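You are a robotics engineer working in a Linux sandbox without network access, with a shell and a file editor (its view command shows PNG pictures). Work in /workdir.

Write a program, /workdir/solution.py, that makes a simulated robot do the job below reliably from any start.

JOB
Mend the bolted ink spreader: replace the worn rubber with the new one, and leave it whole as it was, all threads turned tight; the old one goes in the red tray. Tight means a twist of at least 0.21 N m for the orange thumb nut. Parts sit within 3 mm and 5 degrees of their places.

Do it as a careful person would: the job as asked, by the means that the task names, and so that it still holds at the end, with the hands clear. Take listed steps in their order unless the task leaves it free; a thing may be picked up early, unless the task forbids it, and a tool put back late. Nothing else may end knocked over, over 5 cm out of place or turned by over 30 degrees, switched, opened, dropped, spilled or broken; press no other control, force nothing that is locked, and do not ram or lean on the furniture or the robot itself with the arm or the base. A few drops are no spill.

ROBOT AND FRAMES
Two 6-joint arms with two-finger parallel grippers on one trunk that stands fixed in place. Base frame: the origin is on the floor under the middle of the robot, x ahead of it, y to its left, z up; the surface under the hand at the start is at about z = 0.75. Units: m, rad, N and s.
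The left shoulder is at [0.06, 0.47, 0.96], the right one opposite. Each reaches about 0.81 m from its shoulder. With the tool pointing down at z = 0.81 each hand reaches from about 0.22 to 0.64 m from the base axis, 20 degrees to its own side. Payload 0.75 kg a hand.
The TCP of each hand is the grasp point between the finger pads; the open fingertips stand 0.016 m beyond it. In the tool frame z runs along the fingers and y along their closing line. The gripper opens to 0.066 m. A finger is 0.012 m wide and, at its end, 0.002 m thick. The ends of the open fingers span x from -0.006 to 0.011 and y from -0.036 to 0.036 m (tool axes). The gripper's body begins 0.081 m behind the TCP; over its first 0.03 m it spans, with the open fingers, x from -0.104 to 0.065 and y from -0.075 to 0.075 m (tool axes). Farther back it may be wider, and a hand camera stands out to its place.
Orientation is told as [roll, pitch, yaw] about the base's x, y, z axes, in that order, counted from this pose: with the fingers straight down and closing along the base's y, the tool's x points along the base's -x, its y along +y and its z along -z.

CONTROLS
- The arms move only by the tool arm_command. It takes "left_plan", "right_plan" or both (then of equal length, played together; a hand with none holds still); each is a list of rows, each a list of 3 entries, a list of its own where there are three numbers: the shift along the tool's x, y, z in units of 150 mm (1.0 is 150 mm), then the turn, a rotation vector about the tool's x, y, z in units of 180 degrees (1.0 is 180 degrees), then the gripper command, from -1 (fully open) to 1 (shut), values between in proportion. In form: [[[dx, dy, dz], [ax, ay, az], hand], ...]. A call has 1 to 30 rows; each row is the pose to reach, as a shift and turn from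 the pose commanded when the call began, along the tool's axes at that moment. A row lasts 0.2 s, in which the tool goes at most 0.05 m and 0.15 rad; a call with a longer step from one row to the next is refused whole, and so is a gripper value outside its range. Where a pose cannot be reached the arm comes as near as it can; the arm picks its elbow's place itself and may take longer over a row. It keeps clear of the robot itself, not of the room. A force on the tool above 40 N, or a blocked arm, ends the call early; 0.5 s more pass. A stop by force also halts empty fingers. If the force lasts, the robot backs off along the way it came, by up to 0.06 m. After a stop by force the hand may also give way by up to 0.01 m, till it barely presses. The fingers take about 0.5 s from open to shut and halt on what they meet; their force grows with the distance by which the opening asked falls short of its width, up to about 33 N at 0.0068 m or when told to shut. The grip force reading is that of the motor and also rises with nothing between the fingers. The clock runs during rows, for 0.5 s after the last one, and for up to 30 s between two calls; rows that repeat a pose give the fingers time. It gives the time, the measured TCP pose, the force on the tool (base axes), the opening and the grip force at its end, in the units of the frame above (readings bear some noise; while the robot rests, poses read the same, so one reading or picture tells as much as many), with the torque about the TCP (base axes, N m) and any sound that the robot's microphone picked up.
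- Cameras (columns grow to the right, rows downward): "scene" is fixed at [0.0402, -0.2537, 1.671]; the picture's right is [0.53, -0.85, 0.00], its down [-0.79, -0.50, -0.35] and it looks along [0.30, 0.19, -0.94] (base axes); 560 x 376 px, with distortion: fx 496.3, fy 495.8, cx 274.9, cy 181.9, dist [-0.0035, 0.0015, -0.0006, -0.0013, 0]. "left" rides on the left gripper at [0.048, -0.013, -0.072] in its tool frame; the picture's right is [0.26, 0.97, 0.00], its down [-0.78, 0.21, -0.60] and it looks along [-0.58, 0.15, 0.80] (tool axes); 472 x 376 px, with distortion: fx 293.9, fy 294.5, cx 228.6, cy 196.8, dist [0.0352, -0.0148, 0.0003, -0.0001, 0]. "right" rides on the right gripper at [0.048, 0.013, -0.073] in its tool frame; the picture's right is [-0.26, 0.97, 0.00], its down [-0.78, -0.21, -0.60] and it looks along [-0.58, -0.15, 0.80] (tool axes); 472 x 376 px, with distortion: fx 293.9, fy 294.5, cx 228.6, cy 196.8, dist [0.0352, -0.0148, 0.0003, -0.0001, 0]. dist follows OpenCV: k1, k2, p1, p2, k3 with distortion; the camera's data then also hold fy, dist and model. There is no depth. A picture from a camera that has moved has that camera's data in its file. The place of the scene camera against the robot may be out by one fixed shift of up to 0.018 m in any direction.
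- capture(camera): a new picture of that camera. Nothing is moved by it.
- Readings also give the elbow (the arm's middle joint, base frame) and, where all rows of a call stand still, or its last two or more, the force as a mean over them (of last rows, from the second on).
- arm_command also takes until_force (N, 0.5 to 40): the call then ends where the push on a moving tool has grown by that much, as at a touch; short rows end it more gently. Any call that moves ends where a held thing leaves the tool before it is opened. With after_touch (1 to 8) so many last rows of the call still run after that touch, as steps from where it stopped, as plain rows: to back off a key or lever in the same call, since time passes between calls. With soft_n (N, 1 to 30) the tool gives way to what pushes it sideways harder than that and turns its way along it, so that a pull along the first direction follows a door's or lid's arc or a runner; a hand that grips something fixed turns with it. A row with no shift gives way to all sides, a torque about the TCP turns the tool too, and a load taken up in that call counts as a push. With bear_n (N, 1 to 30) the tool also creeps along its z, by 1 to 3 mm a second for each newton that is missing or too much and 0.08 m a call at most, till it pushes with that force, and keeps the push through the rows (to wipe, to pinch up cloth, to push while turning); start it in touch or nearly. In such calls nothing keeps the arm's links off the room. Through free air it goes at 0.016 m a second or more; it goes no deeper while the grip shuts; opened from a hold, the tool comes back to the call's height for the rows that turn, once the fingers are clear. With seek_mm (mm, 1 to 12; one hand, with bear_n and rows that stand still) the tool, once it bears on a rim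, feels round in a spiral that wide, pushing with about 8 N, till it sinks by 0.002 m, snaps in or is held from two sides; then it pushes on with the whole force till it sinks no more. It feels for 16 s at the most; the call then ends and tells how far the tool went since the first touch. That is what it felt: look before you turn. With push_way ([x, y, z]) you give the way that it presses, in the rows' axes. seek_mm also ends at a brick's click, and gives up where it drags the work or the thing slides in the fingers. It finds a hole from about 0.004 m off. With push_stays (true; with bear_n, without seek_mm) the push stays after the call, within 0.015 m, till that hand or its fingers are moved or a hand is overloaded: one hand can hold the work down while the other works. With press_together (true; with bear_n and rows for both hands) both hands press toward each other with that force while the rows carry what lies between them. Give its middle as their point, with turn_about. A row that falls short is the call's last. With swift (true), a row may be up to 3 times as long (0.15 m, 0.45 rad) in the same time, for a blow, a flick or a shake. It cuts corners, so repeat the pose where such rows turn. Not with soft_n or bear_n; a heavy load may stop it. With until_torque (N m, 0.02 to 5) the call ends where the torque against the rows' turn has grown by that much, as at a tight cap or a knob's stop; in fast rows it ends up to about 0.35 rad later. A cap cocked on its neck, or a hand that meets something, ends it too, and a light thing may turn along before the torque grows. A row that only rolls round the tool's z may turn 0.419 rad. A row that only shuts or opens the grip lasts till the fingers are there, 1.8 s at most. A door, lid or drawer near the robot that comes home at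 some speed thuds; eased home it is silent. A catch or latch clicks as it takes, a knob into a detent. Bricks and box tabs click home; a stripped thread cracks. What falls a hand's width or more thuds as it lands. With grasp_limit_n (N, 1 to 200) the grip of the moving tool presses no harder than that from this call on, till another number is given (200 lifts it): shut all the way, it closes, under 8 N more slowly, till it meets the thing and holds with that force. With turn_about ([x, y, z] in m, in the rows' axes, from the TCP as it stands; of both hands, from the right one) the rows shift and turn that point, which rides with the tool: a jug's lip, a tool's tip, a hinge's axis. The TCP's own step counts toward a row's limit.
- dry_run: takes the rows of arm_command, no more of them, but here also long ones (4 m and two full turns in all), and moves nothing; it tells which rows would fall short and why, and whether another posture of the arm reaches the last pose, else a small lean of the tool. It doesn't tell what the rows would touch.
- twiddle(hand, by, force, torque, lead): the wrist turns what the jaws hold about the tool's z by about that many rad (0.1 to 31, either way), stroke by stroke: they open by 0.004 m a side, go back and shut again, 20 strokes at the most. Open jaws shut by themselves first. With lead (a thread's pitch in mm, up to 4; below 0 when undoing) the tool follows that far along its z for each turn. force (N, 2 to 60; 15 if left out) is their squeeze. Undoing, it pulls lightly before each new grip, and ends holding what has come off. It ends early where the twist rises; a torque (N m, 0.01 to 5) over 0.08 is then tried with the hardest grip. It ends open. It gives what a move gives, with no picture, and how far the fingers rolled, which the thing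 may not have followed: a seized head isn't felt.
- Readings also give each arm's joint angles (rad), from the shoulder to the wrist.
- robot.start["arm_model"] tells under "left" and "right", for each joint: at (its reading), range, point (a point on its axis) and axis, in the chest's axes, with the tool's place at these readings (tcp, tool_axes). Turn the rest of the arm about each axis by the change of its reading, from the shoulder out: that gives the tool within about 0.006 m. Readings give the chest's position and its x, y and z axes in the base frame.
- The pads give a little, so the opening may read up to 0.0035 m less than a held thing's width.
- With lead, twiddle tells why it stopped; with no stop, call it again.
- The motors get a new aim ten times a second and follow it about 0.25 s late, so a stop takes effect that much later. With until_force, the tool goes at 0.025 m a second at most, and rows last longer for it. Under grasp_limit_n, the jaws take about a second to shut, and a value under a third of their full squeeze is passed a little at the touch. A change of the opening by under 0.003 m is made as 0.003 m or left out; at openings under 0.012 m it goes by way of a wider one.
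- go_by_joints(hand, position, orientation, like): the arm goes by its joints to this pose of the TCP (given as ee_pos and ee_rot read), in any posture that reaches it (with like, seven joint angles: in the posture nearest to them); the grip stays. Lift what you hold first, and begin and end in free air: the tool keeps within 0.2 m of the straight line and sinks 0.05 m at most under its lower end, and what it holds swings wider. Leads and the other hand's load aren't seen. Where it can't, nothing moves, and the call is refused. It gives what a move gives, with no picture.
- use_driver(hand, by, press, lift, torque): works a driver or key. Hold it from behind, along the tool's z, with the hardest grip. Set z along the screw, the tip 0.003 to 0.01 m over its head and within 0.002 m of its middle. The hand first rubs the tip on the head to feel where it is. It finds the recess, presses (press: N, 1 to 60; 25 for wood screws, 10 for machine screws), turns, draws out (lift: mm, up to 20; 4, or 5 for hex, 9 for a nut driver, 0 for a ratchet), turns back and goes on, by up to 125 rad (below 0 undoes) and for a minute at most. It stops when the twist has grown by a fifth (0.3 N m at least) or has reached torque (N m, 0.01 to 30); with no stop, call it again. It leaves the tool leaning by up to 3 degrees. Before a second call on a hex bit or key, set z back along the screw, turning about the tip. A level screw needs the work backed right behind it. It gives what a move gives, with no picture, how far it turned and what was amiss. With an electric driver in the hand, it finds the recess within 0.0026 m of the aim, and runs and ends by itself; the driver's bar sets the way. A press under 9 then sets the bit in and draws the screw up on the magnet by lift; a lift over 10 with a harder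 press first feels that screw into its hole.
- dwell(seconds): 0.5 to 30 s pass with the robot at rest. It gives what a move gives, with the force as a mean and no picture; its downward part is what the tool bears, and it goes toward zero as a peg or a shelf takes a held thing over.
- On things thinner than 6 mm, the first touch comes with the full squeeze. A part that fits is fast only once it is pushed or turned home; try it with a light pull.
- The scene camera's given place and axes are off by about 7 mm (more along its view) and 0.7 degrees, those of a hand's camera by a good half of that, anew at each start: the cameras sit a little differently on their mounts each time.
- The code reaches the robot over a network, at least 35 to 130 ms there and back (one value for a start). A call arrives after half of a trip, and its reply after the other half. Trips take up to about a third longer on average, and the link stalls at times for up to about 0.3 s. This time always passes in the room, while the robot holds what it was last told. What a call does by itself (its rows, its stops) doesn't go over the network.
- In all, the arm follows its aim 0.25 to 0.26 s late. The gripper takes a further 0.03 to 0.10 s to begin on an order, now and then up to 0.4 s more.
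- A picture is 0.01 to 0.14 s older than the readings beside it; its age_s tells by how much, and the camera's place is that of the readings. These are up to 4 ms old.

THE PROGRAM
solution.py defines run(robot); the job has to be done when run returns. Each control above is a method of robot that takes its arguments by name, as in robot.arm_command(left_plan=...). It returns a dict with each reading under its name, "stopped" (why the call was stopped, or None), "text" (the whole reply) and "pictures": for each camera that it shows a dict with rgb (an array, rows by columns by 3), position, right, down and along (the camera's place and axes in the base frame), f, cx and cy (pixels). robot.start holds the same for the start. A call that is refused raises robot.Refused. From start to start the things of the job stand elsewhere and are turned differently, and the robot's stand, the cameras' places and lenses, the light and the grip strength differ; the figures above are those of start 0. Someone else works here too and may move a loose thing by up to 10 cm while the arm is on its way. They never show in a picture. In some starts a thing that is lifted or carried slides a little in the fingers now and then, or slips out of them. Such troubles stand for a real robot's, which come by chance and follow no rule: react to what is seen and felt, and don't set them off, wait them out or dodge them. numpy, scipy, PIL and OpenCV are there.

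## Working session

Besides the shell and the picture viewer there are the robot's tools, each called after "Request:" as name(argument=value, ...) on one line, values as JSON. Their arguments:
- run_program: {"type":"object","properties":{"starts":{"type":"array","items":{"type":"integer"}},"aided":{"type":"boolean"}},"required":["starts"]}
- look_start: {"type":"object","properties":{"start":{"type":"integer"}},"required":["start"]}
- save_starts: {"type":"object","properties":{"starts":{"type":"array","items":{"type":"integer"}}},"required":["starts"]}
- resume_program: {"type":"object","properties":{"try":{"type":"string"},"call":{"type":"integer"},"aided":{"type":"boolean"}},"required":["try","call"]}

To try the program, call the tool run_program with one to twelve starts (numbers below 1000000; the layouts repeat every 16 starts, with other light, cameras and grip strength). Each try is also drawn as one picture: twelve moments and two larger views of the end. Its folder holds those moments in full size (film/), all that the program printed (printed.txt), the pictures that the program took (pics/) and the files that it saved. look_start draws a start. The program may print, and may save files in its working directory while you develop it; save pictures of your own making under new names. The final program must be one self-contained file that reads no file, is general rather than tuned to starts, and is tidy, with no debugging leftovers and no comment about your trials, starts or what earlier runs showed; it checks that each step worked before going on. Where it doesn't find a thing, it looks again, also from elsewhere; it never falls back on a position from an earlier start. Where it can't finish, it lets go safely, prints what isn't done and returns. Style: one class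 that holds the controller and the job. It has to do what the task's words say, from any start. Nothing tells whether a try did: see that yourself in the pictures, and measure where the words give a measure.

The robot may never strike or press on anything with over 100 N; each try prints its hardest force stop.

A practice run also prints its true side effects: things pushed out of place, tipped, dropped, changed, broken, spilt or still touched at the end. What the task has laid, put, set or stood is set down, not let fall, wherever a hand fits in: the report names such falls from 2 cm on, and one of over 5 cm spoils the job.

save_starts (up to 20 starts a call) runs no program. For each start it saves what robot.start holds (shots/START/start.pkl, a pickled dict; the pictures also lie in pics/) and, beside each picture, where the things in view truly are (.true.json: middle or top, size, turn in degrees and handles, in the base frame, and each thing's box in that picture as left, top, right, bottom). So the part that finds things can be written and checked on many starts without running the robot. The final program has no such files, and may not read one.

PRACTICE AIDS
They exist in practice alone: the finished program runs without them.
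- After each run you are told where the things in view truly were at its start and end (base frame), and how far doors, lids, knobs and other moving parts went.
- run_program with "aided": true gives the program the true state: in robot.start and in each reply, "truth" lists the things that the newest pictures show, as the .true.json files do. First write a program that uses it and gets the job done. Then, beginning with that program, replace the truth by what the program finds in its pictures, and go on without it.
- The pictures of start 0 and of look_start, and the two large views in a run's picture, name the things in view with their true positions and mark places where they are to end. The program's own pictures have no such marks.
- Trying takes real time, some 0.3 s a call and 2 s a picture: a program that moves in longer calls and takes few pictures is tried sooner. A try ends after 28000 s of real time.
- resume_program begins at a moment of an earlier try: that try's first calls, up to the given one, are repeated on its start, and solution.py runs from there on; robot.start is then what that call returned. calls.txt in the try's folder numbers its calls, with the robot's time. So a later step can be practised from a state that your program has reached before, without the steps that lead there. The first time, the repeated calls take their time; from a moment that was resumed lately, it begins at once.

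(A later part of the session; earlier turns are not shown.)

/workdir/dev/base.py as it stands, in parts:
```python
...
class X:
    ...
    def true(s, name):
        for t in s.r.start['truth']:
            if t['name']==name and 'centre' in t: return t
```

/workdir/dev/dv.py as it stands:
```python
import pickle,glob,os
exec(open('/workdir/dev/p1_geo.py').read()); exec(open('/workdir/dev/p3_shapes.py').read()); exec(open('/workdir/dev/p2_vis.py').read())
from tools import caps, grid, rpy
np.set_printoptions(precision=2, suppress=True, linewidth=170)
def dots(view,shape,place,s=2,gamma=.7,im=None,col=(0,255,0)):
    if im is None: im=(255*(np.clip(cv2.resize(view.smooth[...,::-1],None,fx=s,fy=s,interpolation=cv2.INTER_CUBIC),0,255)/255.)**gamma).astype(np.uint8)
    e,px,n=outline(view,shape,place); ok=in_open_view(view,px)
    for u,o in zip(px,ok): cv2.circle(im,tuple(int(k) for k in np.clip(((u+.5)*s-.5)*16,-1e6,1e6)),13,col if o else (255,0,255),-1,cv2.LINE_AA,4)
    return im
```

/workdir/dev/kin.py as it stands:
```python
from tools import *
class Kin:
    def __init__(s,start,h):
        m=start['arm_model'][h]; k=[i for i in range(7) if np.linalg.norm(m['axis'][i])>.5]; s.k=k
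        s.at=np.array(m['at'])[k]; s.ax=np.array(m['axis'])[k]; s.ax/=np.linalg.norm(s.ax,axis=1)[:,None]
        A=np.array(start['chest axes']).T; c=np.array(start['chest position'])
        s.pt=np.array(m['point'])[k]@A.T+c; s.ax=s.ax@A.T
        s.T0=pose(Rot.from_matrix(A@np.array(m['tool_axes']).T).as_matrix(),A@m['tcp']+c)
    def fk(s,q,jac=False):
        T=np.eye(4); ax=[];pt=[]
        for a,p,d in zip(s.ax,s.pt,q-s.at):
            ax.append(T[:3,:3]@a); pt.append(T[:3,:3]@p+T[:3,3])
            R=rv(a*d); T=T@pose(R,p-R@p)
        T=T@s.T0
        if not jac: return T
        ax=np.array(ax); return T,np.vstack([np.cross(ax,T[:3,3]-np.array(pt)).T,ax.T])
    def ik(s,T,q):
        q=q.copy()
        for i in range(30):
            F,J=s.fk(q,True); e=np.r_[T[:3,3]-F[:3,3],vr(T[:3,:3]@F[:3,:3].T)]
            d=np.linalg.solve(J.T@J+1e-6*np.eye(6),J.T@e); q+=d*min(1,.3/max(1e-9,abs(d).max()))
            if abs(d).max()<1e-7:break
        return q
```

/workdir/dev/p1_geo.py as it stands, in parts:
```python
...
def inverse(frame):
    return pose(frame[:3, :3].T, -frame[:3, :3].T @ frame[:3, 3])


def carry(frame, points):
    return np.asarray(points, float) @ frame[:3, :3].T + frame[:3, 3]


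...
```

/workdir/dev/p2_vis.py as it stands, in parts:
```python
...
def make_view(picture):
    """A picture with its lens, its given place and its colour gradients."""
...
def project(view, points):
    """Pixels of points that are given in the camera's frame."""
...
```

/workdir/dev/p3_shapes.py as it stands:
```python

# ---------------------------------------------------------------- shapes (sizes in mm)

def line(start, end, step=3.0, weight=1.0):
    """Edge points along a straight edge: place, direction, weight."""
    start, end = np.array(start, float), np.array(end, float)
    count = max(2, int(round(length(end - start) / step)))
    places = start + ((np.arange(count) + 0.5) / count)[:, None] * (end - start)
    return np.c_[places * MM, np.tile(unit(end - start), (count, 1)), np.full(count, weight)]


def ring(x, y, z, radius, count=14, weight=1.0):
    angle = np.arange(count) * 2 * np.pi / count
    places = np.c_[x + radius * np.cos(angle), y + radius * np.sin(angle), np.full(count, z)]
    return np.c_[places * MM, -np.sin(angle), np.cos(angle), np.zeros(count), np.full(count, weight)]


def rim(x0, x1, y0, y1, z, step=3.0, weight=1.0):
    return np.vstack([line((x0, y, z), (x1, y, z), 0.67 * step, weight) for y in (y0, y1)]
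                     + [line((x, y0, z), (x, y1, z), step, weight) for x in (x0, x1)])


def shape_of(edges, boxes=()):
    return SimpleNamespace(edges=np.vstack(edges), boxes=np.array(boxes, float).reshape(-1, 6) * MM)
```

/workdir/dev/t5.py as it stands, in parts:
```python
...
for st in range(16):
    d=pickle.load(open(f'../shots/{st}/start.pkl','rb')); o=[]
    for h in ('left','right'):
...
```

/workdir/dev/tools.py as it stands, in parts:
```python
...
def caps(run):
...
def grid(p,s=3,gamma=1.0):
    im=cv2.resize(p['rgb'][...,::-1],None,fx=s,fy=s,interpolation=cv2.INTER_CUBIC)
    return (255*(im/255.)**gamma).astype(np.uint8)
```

```bash
cd /workdir; ls runs/002_start0 runs/002_start0/pics runs/003_start4/pics start0/pics; cat dev/base.py dev/t4.py dev/e2.py; cat shots/0/pics/000_scene.true.json | head -c 3000; python3 -c "
import pickle
d=pickle.load(open('shots/0/start.pkl','rb'))
print(d.keys()); print(d['arm_model']['right']); print(d['text'][:1500])"
```

```text
runs/002_start0:
calls.txt
film
film.png
log.pkl
pics
printed.txt
solution.py

runs/002_start0/pics:
000_left.json
000_left.png
000_right.json
000_right.png
000_scene.json
000_scene.png
003_right.json
003_right.png
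006_right.json
006_right.png
010_right.json
010_right.png
013_right.json
013_right.png
017_right.json
017_right.png
020_right.json
020_right.png
024_right.json
024_right.png
027_right.json
027_right.png
031_right.json
031_right.png
034_right.json
034_right.png

runs/003_start4/pics:
000_left.json
000_left.png
000_right.json
000_right.png
000_scene.json
000_scene.png
004_right.json
004_right.png
008_right.json
008_right.png
011_right.json
011_right.png
015_right.json
015_right.png
018_right.json
018_right.png
022_right.json
022_right.png
025_right.json
025_right.png
028_right.json
028_right.png
030_right.json
030_right.png
032_right.json
032_right.png
034_right.json
034_right.png
036_right.json
036_right.png
039_right.json
039_right.png
041_right.json
041_right.png
043_right.json
043_right.png
045_right.json
045_right.png
047_right.json
047_right.png
049_right.json
049_right.png
052_right.json
052_right.png
054_right.json
054_right.png
056_right.json
056_right.png
058_right.json
058_right.png
060_right.json
060_right.png
062_right.json
062_right.png
065_right.json
065_right.png
067_right.json
067_right.png
069_right.json
069_right.png
071_right.json
071_right.png
075_right.json
075_right.png
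077_right.json
077_right.png
079_right.json
079_right.png
082_right.json
082_right.png
084_right.json
084_right.png

start0/pics:
000_left.json
000_left.png
000_right.json
000_right.png
000_scene.json
000_scene.png
import pickle, time
import numpy as np, cv2
from scipy.spatial.transform import Rotation as Rot
np.set_printoptions(precision=4, suppress=True, linewidth=160)
DOWN = np.diag([-1., 1., -1.])
def rv(v): return Rot.from_rotvec(np.array(v,float)).as_matrix()
def vr(R): return Rot.from_matrix(R).as_rotvec()
def rpy(a): return Rot.from_euler('xyz', a).as_matrix() @ DOWN
def pose(R, p):
    T = np.eye(4); T[:3,:3] = R; T[:3,3] = p; return T
class X:
    def __init__(s, robot):
        s.r = robot; s.last = robot.start; s.log = []; s.g = {'left':-1.,'right':-1.}
    def T(s, h): return pose(rpy(s.last[h+'_ee_rot']), s.last[h+'_ee_pos'])
    def note(s, name, res, **k):
        s.last = {**s.last, **res}
        s.log.append((name, {a:b for a,b in res.items()}, k))
        return res
    def show(s, h, tag=''):
        L = s.last
        print(tag, 't=%.1f'%L['clock'], 'p',L[h+'_ee_pos'], 'r',L[h+'_ee_rot'], 'F',L[h+'_contact_force'], 'M',L[h+'_torque'], 'w',L[h+'_grip_width'], L[h+'_grip_force'], L['stopped'])
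    def step(s, h, dp, dr=(0,0,0), lin=0.04, ang=0.13, hold=0, **kw):
        dp = np.array(dp,float); dr=np.array(dr,float)
        n = max(1, int(np.ceil(max(np.linalg.norm(dp)/lin, np.linalg.norm(dr)/ang))))
        if n+hold > 30:
            s.step(h, dp/2, dr/2, lin, ang, 0, **kw)
            return s.step(h, rv(dr/2).T@dp/2, dr/2, lin, ang, hold, **kw)
        rows = [[list(dp*min(i,n)/n/0.15), list(dr*min(i,n)/n/np.pi), s.g[h]] for i in range(1,n+1+hold)]
        return s.note('move', s.r.arm_command(**{h+'_plan': rows}, **kw), dp=dp, dr=dr)
    def goto(s, h, T, n=1, **kw):
        for i in range(n):
            D = np.linalg.inv(s.T(h)) @ T
            res = s.step(h, D[:3,3], vr(D[:3,:3]), **kw)
        return res
    def grip(s, h, w, hold=4, **kw):
        s.g[h] = float(np.clip(1-2*w/0.066,-1,1))
        return s.step(h, (0,0,0), hold=hold, **kw)
    def cap(s, c, tag=''):
        return s.note('cap', s.r.capture(camera=c), cam=c, tag=tag)
    def save(s): pickle.dump(s.log, open('log.pkl','wb'))
    def true(s, name):
        for t in s.r.start['truth']:
            if t['name']==name and 'centre' in t: return t
from dv import *
from kin import Kin
from scipy.optimize import least_squares
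F=pickle.load(open('fits3.pkl','rb'))
mounts={}
for st,S in ((7,(.455,.04)),(10,(.455,-.16)),(3,(.355,.04)),(4,(.405,-.01))):
    obs=[F[k] for k in F if k[0]==st]; h=obs[0][1]['cam']
    K=Kin(pickle.load(open(f'/workdir/shots/{st}/start.pkl','rb')),h)
    J=shift(*S,.75); D=[]
    for X,p in obs:
        L=p['last']; T=pose(rpy(L[h+'_ee_rot']),L[h+'_ee_pos']); D.append(inverse(T)@p['T'])
    M=pose(Rotation.from_matrix([d[:3,:3] for d in D]).mean().as_matrix(),np.mean([d[:3,3] for d in D],0))
    print(st,h,'mount',M[:3,3]*1000,np.degrees(turn_vector(M[:3,:3])), 'scatter',np.std([gap(M,d) for d in D],0)*1000)
    def res(x):
        r=[]
        for X,p in obs:
            q=np.array(p['last'][h+'_joint angles'])[K.k]
            C=K.fk(q+x[:6])@inverse(K.fk(q))@p['T']@inverse(M)@nudged(M,x[6:12])
            g=gap(J@shift(0,0,.044),C@X@shift(0,0,.044)); r.append(g/([.0003]*3+[.002]*3))
        return np.r_[np.ravel(r),x[:6]/.05,x[6:9]/.004,x[9:12]/.005]
    R=least_squares(res,np.zeros(12)); x=R.x
    print('  d',np.degrees(x[:6]),'mount t',(M[:3,:3]@x[6:9])*1000,'r',np.degrees(x[9:]),'rms',R.fun[:-12].reshape(-1,6).std(0)*([.3]*3+[.115]*3))
    mounts[st]=(M,nudged(M,x[6:12]))
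    log=pickle.load(open(f'/workdir/runs/003_start{st}/log.pkl','rb')); C=K.T0.copy(); A=[];B=[]
    for name,r,k in log[1:]:
        if name!='move': continue
        C=C@pose(turn(k['dr']),k['dp'])
        if np.linalg.norm(k['dp'])>.04 and len(A)>5: break
        q=np.array(r[h+'_joint angles'])[K.k]; T,Jc=K.fk(q,True)
        A.append(K.ik(C,q)-q); B.append(-Jc.T@np.r_[r[h+'_contact_force'],r[h+'_torque']])
    A=np.array(A)[-21:];B=np.array(B)[-21:]
    for j in range(6):
        c=np.polyfit(A[:,j],B[:,j],1); print('   j',j+1,'K %.1f b %.2f res %.3f'%(*c,np.std(B[:,j]-np.polyval(c,A[:,j]))),'range',B[:,j].min().round(2),B[:,j].max().round(2),(A[:,j].min()*1000).round(),(A[:,j].max()*1000).round())
pickle.dump(mounts,open('mounts3.pkl','wb'))
def run(robot):
    x = X(robot)
    S = np.array(x.true('clamp bar')['centre']); S[2]=0.8
    h = 'left' if S[1]>0 else 'right'; o = 'right' if h=='left' else 'left'; sg = 1 if h=='left' else -1
    x.goto(o, pose(rpy((0,0,0)), (0.33,-sg*0.33,1.0)))
    for yaw in (0,-0.8,-1.57,0,0.8,1.57):
        T = pose(rpy((0,0,yaw)), S+(0,0,0.06))
        x.goto(h,T,n=2); x.show(h,'yaw'); x.cap(h,'roll')
    x.goto(h,pose(rpy((0,0,0)), S+(0,0,0.06)),n=2)
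    x.cap(h,'step')
    for ax in range(3):
        for d in (1,1,1,-1,-1,-1,-1):
            v=np.zeros(3); v[ax]=d*0.002
            x.step(h,v); x.show(h,'step %d %d'%(ax,d)); x.cap(h,'step')
    x.goto(h,pose(rpy((0,0,0)), S+(0.05,0,0.12)),n=1)
    for w in (0.066,0.05,0.035,0.02,0.008):
        x.grip(h,w); x.show(h,'w'); x.cap(h,'open')
    x.save()
{"time_s": 0.0, "things": [{"name": "new rubber", "centre": [0.386, 0.071, 0.768], "size": [0.14, 0.046, 0.009], "yaw": 19.0, "tilt": 5, "foot_top_z": [0.759, 0.777], "box": [209, 85, 247, 153]}, {"name": "clamp bar", "centre": [0.405, -0.11, 0.789], "size": [0.14, 0.024, 0.01], "yaw": -90.0, "tilt": 0, "foot_top_z": [0.784, 0.794], "box": [277, 127, 346, 174]}, {"name": "orange thumb nut", "centre": [0.405, -0.11, 0.802], "size": [0.028, 0.028, 0.016], "yaw": -90.0, "tilt": 0, "foot_top_z": [0.794, 0.81], "box": [305, 139, 319, 155]}, {"name": "worn rubber", "centre": [0.394, -0.11, 0.779], "size": [0.14, 0.046, 0.009], "yaw": -90.0, "tilt": 0, "foot_top_z": [0.775, 0.784], "box": [272, 139, 345, 184]}, {"name": "red tray", "top": [0.395, -0.35, 0.754], "size": [0.112, 0.182], "yaw": -100.0}, {"name": "spares board", "centre": [0.387, 0.143, 0.758], "size": [0.24, 0.2, 0.017], "yaw": -95.0, "tilt": 0, "foot_top_z": [0.75, 0.767], "box": [126, 53, 277, 173]}, {"name": "red tray", "centre": [0.395, -0.35, 0.764], "size": [0.12, 0.19, 0.028], "yaw": -100.0, "tilt": 0, "foot_top_z": [0.75, 0.778], "box": [362, 167, 467, 280]}, {"name": "spreader handle", "centre": [0.436, -0.11, 0.783], "size": [0.14, 0.09, 0.041], "yaw": -90.0, "tilt": 0, "foot_top_z": [0.763, 0.804], "box": [286, 107, 360, 179]}, {"name": "spreader jig", "centre": [0.425, -0.11, 0.762], "size": [0.2, 0.14, 0.025], "yaw": -90.0, "tilt": 0, "foot_top_z": [0.75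, 0.775], "box": [255, 99, 376, 203]}, {"name": "spreader leaflet", "centre": [0.612, -0.134, 0.883], "size": [0.42, 0.193, 0.265], "yaw": -90.0, "tilt": 0, "foot_top_z": [0.75, 1.015], "box": [267, -14, 533, 172]}, {"name": "rubber band", "centre": [0.458, -0.531, 0.751], "size": [0.046, 0.025, 0.002], "yaw": -90.0, "tilt": 0, "foot_top_z": [0.75, 0.752]}, {"name": "cord offcut", "centre": [0.511, -0.532, 0.752], "corners": [[0.542, -0.527, 0.752], [0.484, -0.514, 0.752], [0.488, -0.524, 0.752], [0.536, -0.536, 0.752]], "top_z": 0.752, "box": [525, 208, 537, 231]}, {"name": "foam offcut", "centre": [0.635, 0.144, 0.752], "corners": [[0.726, 0.184, 0.752], [0.558, 0.225, 0.752], [0.545, 0.082, 0.752], [0.709, 0.087, 0.752]], "top_z": 0.752, "own_corners": [[0.558, 0.225, 0.752], [0.545, 0.082, 0.752], [0.709, 0.087, 0.752], [0.726, 0.184, 0.752]], "lies_open": 1.0, "box": [262, -9, 285, 58]}, {"name": "jar lid", "centre": [0.564, -0.576, 0.813], "size": [0.057, 0.057, 0.016], "yaw": -90.0, "tilt": 0, "foot_top_z": [0.805, 0.821], "box": [560, 191, 566, 213]}, {"name": "flowered cloth", "centre": [0.643, 0.211, 0.753], "corners": [[0.715, 0.272, 0.752], [0.535, 0.325, 0.753], [0.525, 0.122, 0.751], [0.699, 0.139, 0.755]], "top_z": 0.757, "own_corners": [[0.535, 0.325, 0.753], [0.525, 0.122, 0.751], [0.739, 0.18, 0.756], [0.715, 0.272, 0.752]], "lies_open": 1.0, "box": [190, -14, 282, 59]}, {"name": "pigment jar", "centre": [0.564, -0.576, 0.784], "size": [0.056, 0.056, 0.068], "yaw": -90.0, "tilt": 0, "foot_top_z": [0.75, 0.818]dict_keys(['stopped', 'text', 'clock', 'left_ee_pos', 'left_ee_rot', 'left_contact_force', 'left_torque', 'left_grip_width', 'left_grip_force', 'left_joint angles', 'left_elbow', 'right_ee_pos', 'right_ee_rot', 'right_contact_force', 'right_torque',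 'right_grip_width', 'right_grip_force', 'right_joint angles', 'right_elbow', 'chest position', 'chest axes', 'pictures', 'arm_model'])
{'at': [0.5126, 0.14451, 0.0, 1.56835, 0.00175, 1.44513, 0.50824], 'range': [[-3.05433, 3.05433], [-1.81514, 1.22173], [0.0, 0.0], [0.03491, 3.10669], [-3.05433, 3.05433], [-1.8326, 2.19911], [-3.05433, 3.05433]], 'point': [[0.06, -0.47, -0.0481], [0.06, -0.47, 0.0], [0.06, -0.47, 0.0], [0.149, -0.4199, 0.2883], [0.3215, -0.3228, 0.26], [0.4078, -0.2742, 0.2459], [0.4062, -0.2749, 0.1411]], 'axis': [[0.0, 0.0, 1.0], [-0.4905, 0.8714, 0.0], [0.0, 0.0, 0.0], [-0.4905, 0.8714, 0.0], [0.8627, 0.4856, -0.1415], [-0.4903, 0.8716, 0.0017], [-0.015, -0.0065, -0.9999]], 'slides': [False, False, False, False, False, False, False], 'tcp': [0.4049, -0.2755, 0.0461], 'tool_axes': [[-0.9999, -0.0033, 0.0142], [-0.0034, 1.0, -0.0064], [-0.0142, -0.0065, -0.9999]]}
clock: 0.0
left_ee_pos: [0.3498, 0.0374, 0.9763]
left_ee_rot: [0.015, 0.01, -0.005]
left_contact_force: [0.1, 0.4, -0.6]
left_torque: [0.02, -0.04, 0.01]
left_grip_width: 0.0659
left_grip_force: 0.1
left_joint angles: [0.981, 0.628, 0.0, 0.913, 0.002, 1.618, 0.976]
left_elbow: [0.185, 0.283, 1.1679]
right_ee_pos: [0.405, -0.2755, 1.0061]
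right_ee_rot: [-0.007, 0.014, 0.003]
right_contact_force: [-0.1, -1.0, -0.1]
right_torque: [-0.03, 0.02, -0.02]
right_grip_width: 0.0659
right_grip_force: 0.1
right_joint angles: [0.513, 0.145, 0.0, 1.569, 0.002, 1.445, 0.508]
right_elbow: [0.1492, -0.42, 1.248]
chest position: [-0.0002, -0.0001, 0.9598]
chest axes: [[1.0, -0.0002, 0.0], [0.0002, 1.0, 0.0], [0.0, 0.0, 1.0]]
```

View /workdir/start0/pics/000_scene.png

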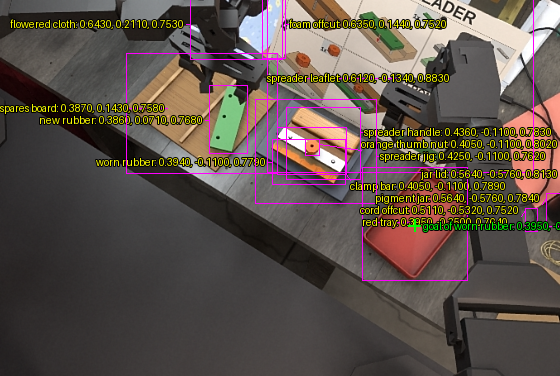

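```bash
cd /workdir/dev; python3 -c "
from dv import *
C=caps('002_start0')
ims=[grid(p,2,0.8) for p in C[:6]]
im=np.vstack([np.hstack(ims[i:i+2]) for i in (0,2,4)])
cv2.imwrite('../v/a.png',cv2.resize(im,None,fx=.8,fy=.8,interpolation=cv2.INTER_AREA))
print([ (p['tag'],p['last']['right_ee_pos'],p['last']['right_ee_rot']) for p in C])
"
```

```text
[('', [0.427, -0.1075, 0.8992], [0.0, -0.003, 0.0]), ('', [0.4259, -0.1099, 0.8492], [0.0, -0.002, -0.002]), ('', [0.4038, -0.1112, 0.8265], [-0.005, 0.005, 0.0]), ('', [0.4251, -0.1096, 0.8628], [0.0, -0.004, 0.806]), ('', [0.4055, -0.0896, 0.8635], [-0.005, -0.003, 1.575]), ('', [0.4041, -0.1105, 0.8267], [0.002, -0.002, 1.572]), ('', [0.4053, -0.1119, 0.8601], [-0.006, 0.002, -0.007]), ('', [0.4049, -0.1284, 0.8606], [0.005, 0.004, -1.571]), ('', [0.4065, -0.1092, 0.8303], [0.0, 0.0, -1.576]), ('', [0.4263, -0.1109, 0.9009], [-0.002, 0.001, -0.002])]
```

View /workdir/v/a.png

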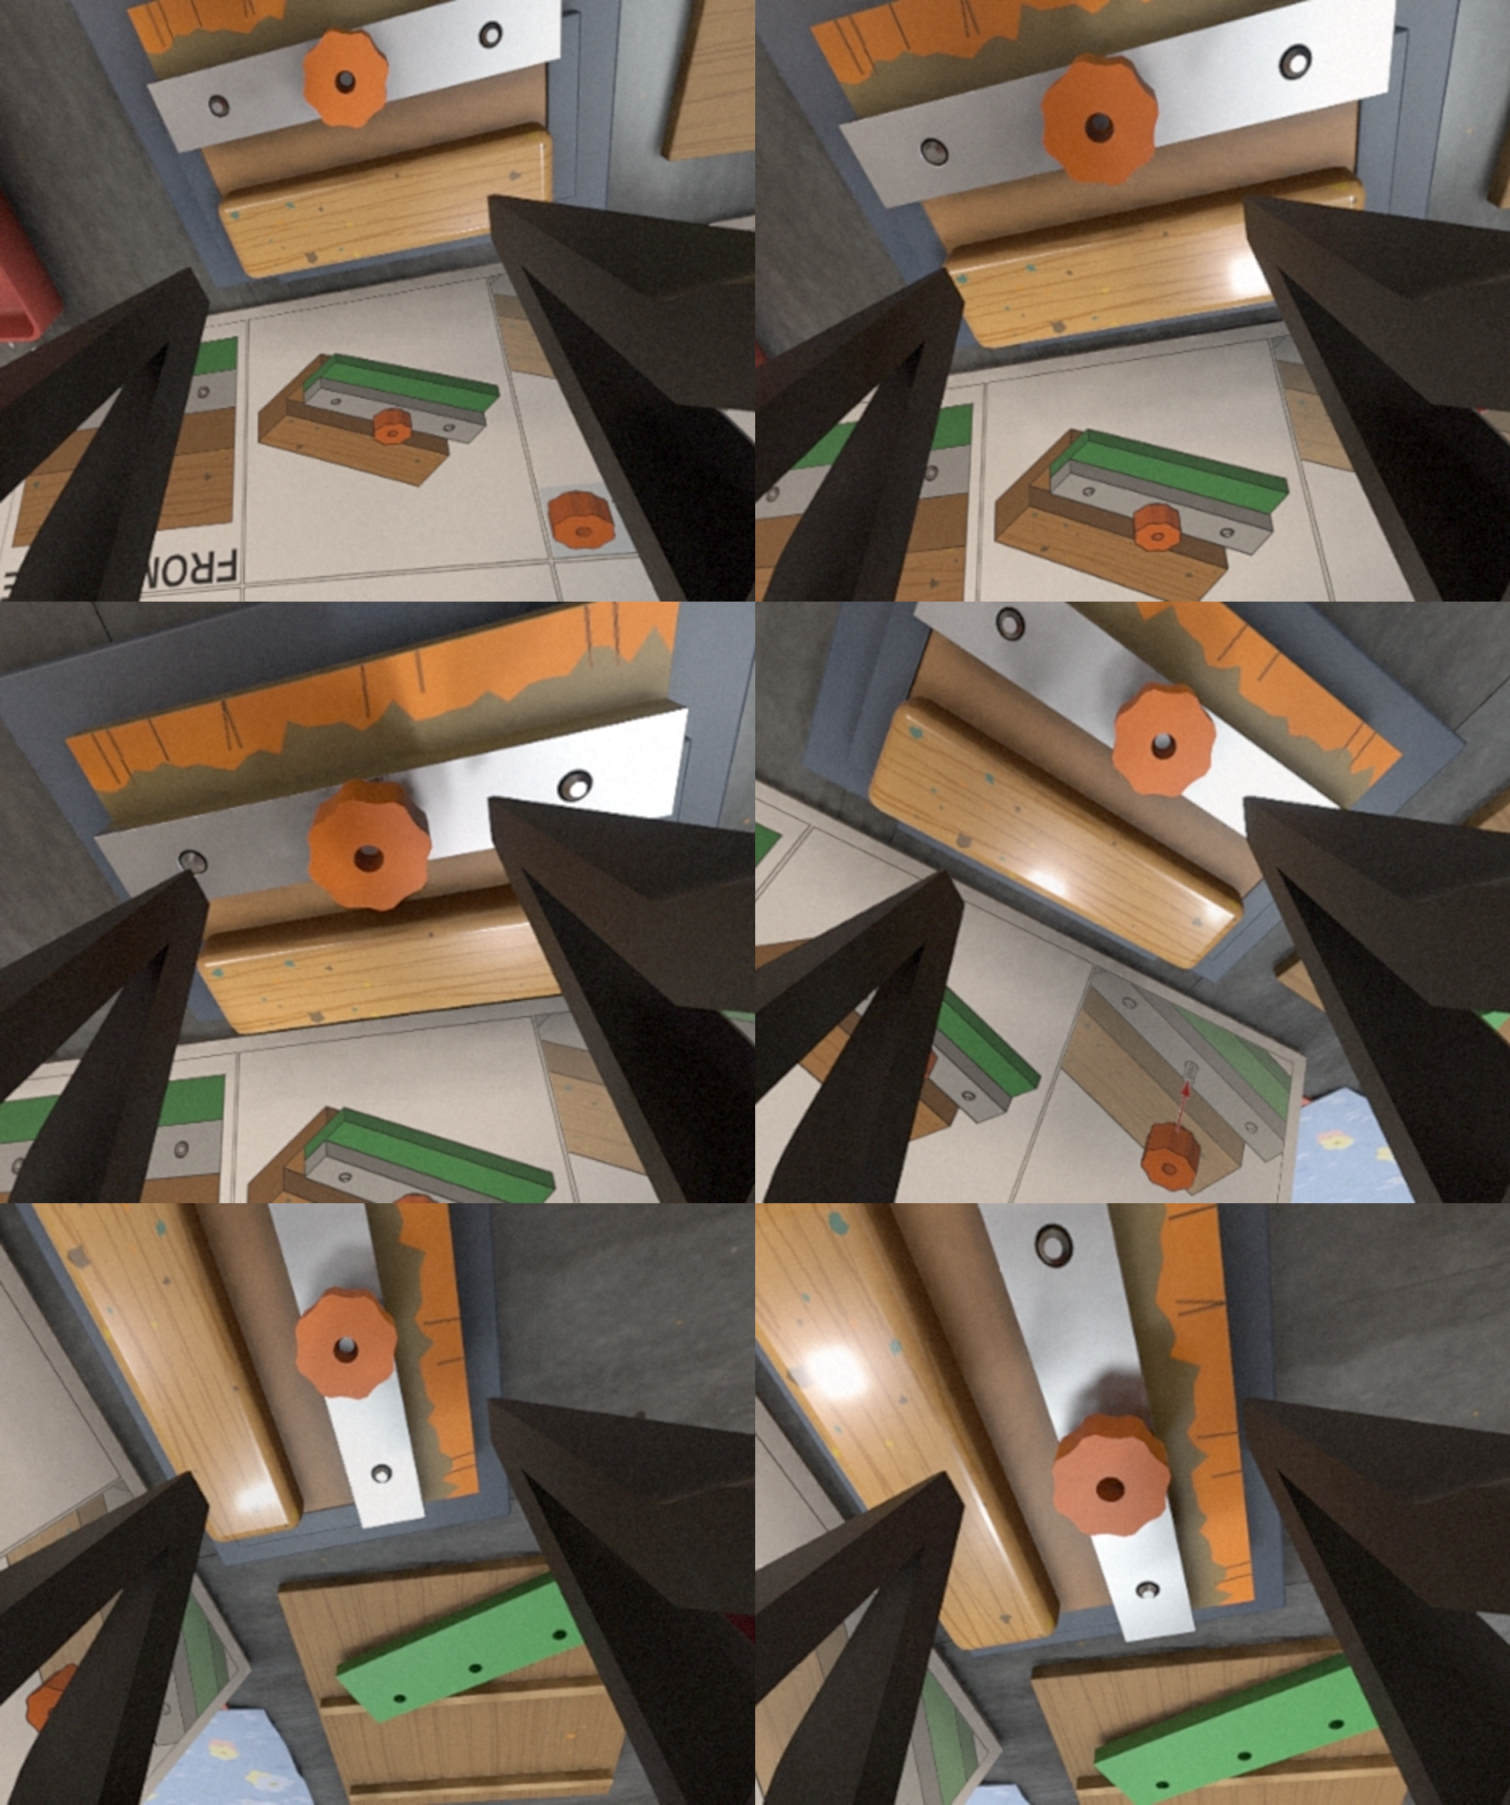

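```bash
cd /workdir/dev; cat > t8.py <<'E'
from dv import *
import json
tiles=[]
for st in range(16):
    d=pickle.load(open(f'../shots/{st}/start.pkl','rb'))
    T={}
    for f in glob.glob(f'../shots/{st}/pics/*.true.json'):
        for t in json.load(open(f))['things']:
            if 'centre' in t: T[t['name']]=t
    S=np.array(T['clamp bar']['centre'])
    o=[st,S[:2]]
    for n in ('red tray','spares board','new rubber'):
        o+=[n[:4],((np.array(T[n]['centre'])-S)*1000)[:2].round().astype(int),T[n]['yaw']]
    o+=[T['new rubber']['tilt'],T['new rubber']['foot_top_z']]
    print(*o)
    v=make_view(d['pictures']['scene'])
    xs=np.arange(.16,-.24,-.002); ys=np.arange(.45,-.40,-.002)
    P=np.stack(np.broadcast_arrays(S[0]+xs[:,None],S[1]+ys[None,:],.75),-1)
    px=project(v,carry(inverse(v.camera),P))
    im=cv2.remap(np.array(d['pictures']['scene']['rgb'])[...,::-1].copy(),px[...,0].astype(np.float32),px[...,1].astype(np.float32),cv2.INTER_LINEAR)
    im=(255*(im/255.)**.7).astype(np.uint8)
    for x in (-.05,-.14,-.2): im[int((.16-x)/.002),::4]=(0,255,255)
    cv2.putText(im,str(st),(5,20),0,.7,(0,255,0),2); tiles.append(im)
cv2.imwrite('../v/a.png',np.vstack([np.hstack(tiles[i:i+4]) for i in range(0,16,4)]))
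E
python3 t8.py
```

```text
0 [ 0.41 -0.11] red  [ -10 -240] -100.0 spar [-18 253] -95.0 new  [-19 181] 19.0 5 [0.759, 0.777]
1 [0.41 0.04] red  [ -20 -210] -94.0 spar [-26 285] -90.0 new  [ -2 288] -170.0 8 [0.759, 0.777]
2 [ 0.35 -0.01] red  [  -3 -226] -86.0 spar [ -9 243] -91.0 new  [-92 313] 101.0 5 [0.759, 0.782]
3 [0.35 0.04] red  [  -5 -194] -82.0 spar [ 11 241] -91.0 new  [-62 298] -47.0 5 [0.759, 0.779]
4 [ 0.41 -0.01] red  [ -36 -194] -87.0 spar [-25 280] -87.0 new  [-68 278] -141.0 6 [0.759, 0.78]
5 [ 0.41 -0.11] red  [  -4 -197] -98.0 spar [-14 298] -87.0 new  [ 51 248] 10.0 10 [0.759, 0.776]
6 [0.35 0.04] red  [ -25 -225] -81.0 spar [ -3 249] -88.0 new  [-12 288] -124.0 0 [0.767, 0.776]
7 [0.46 0.04] red  [ -19 -230] -72.0 spar [-19 238] -91.0 new  [-59 232] 68.0 5 [0.759, 0.781]
8 [0.41 0.04] red  [ -35 -246] -83.0 spar [  0 266] -91.0 new  [-82 301] 98.0 0 [0.767, 0.776]
9 [ 0.41 -0.11] red  [ -29 -233] -102.0 spar [-30 237] -91.0 new  [ 19 227] -163.0 9 [0.759, 0.781]
10 [ 0.46 -0.16] red  [ -20 -229] -89.0 spar [  2 262] -91.0 new  [ 28 340] 169.0 13 [0.759, 0.783]
11 [ 0.46 -0.06] red  [   6 -249] -92.0 spar [-15 258] -99.0 new  [ 45 205] 110.0 5 [0.759, 0.781]
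12 [ 0.35 -0.06] red  [ -40 -215] -88.0 spar [  1 259] -94.0 new  [-21 360] -63.0 12 [0.75, 0.789]
13 [ 0.41 -0.16] red  [ -33 -230] -87.0 spar [-15 263] -94.0 new  [-17 294] -21.0 0 [0.759, 0.768]
14 [ 0.35 -0.16] red  [ -18 -199] -92.0 spar [ -6 247] -93.0 new  [-61 378] -118.0 9 [0.75, 0.781]
15 [ 0.41 -0.01] red  [ -16 -202] -89.0 spar [  5 260] -92.0 new  [-14 283] -111.0 0 [0.767, 0.776]
```

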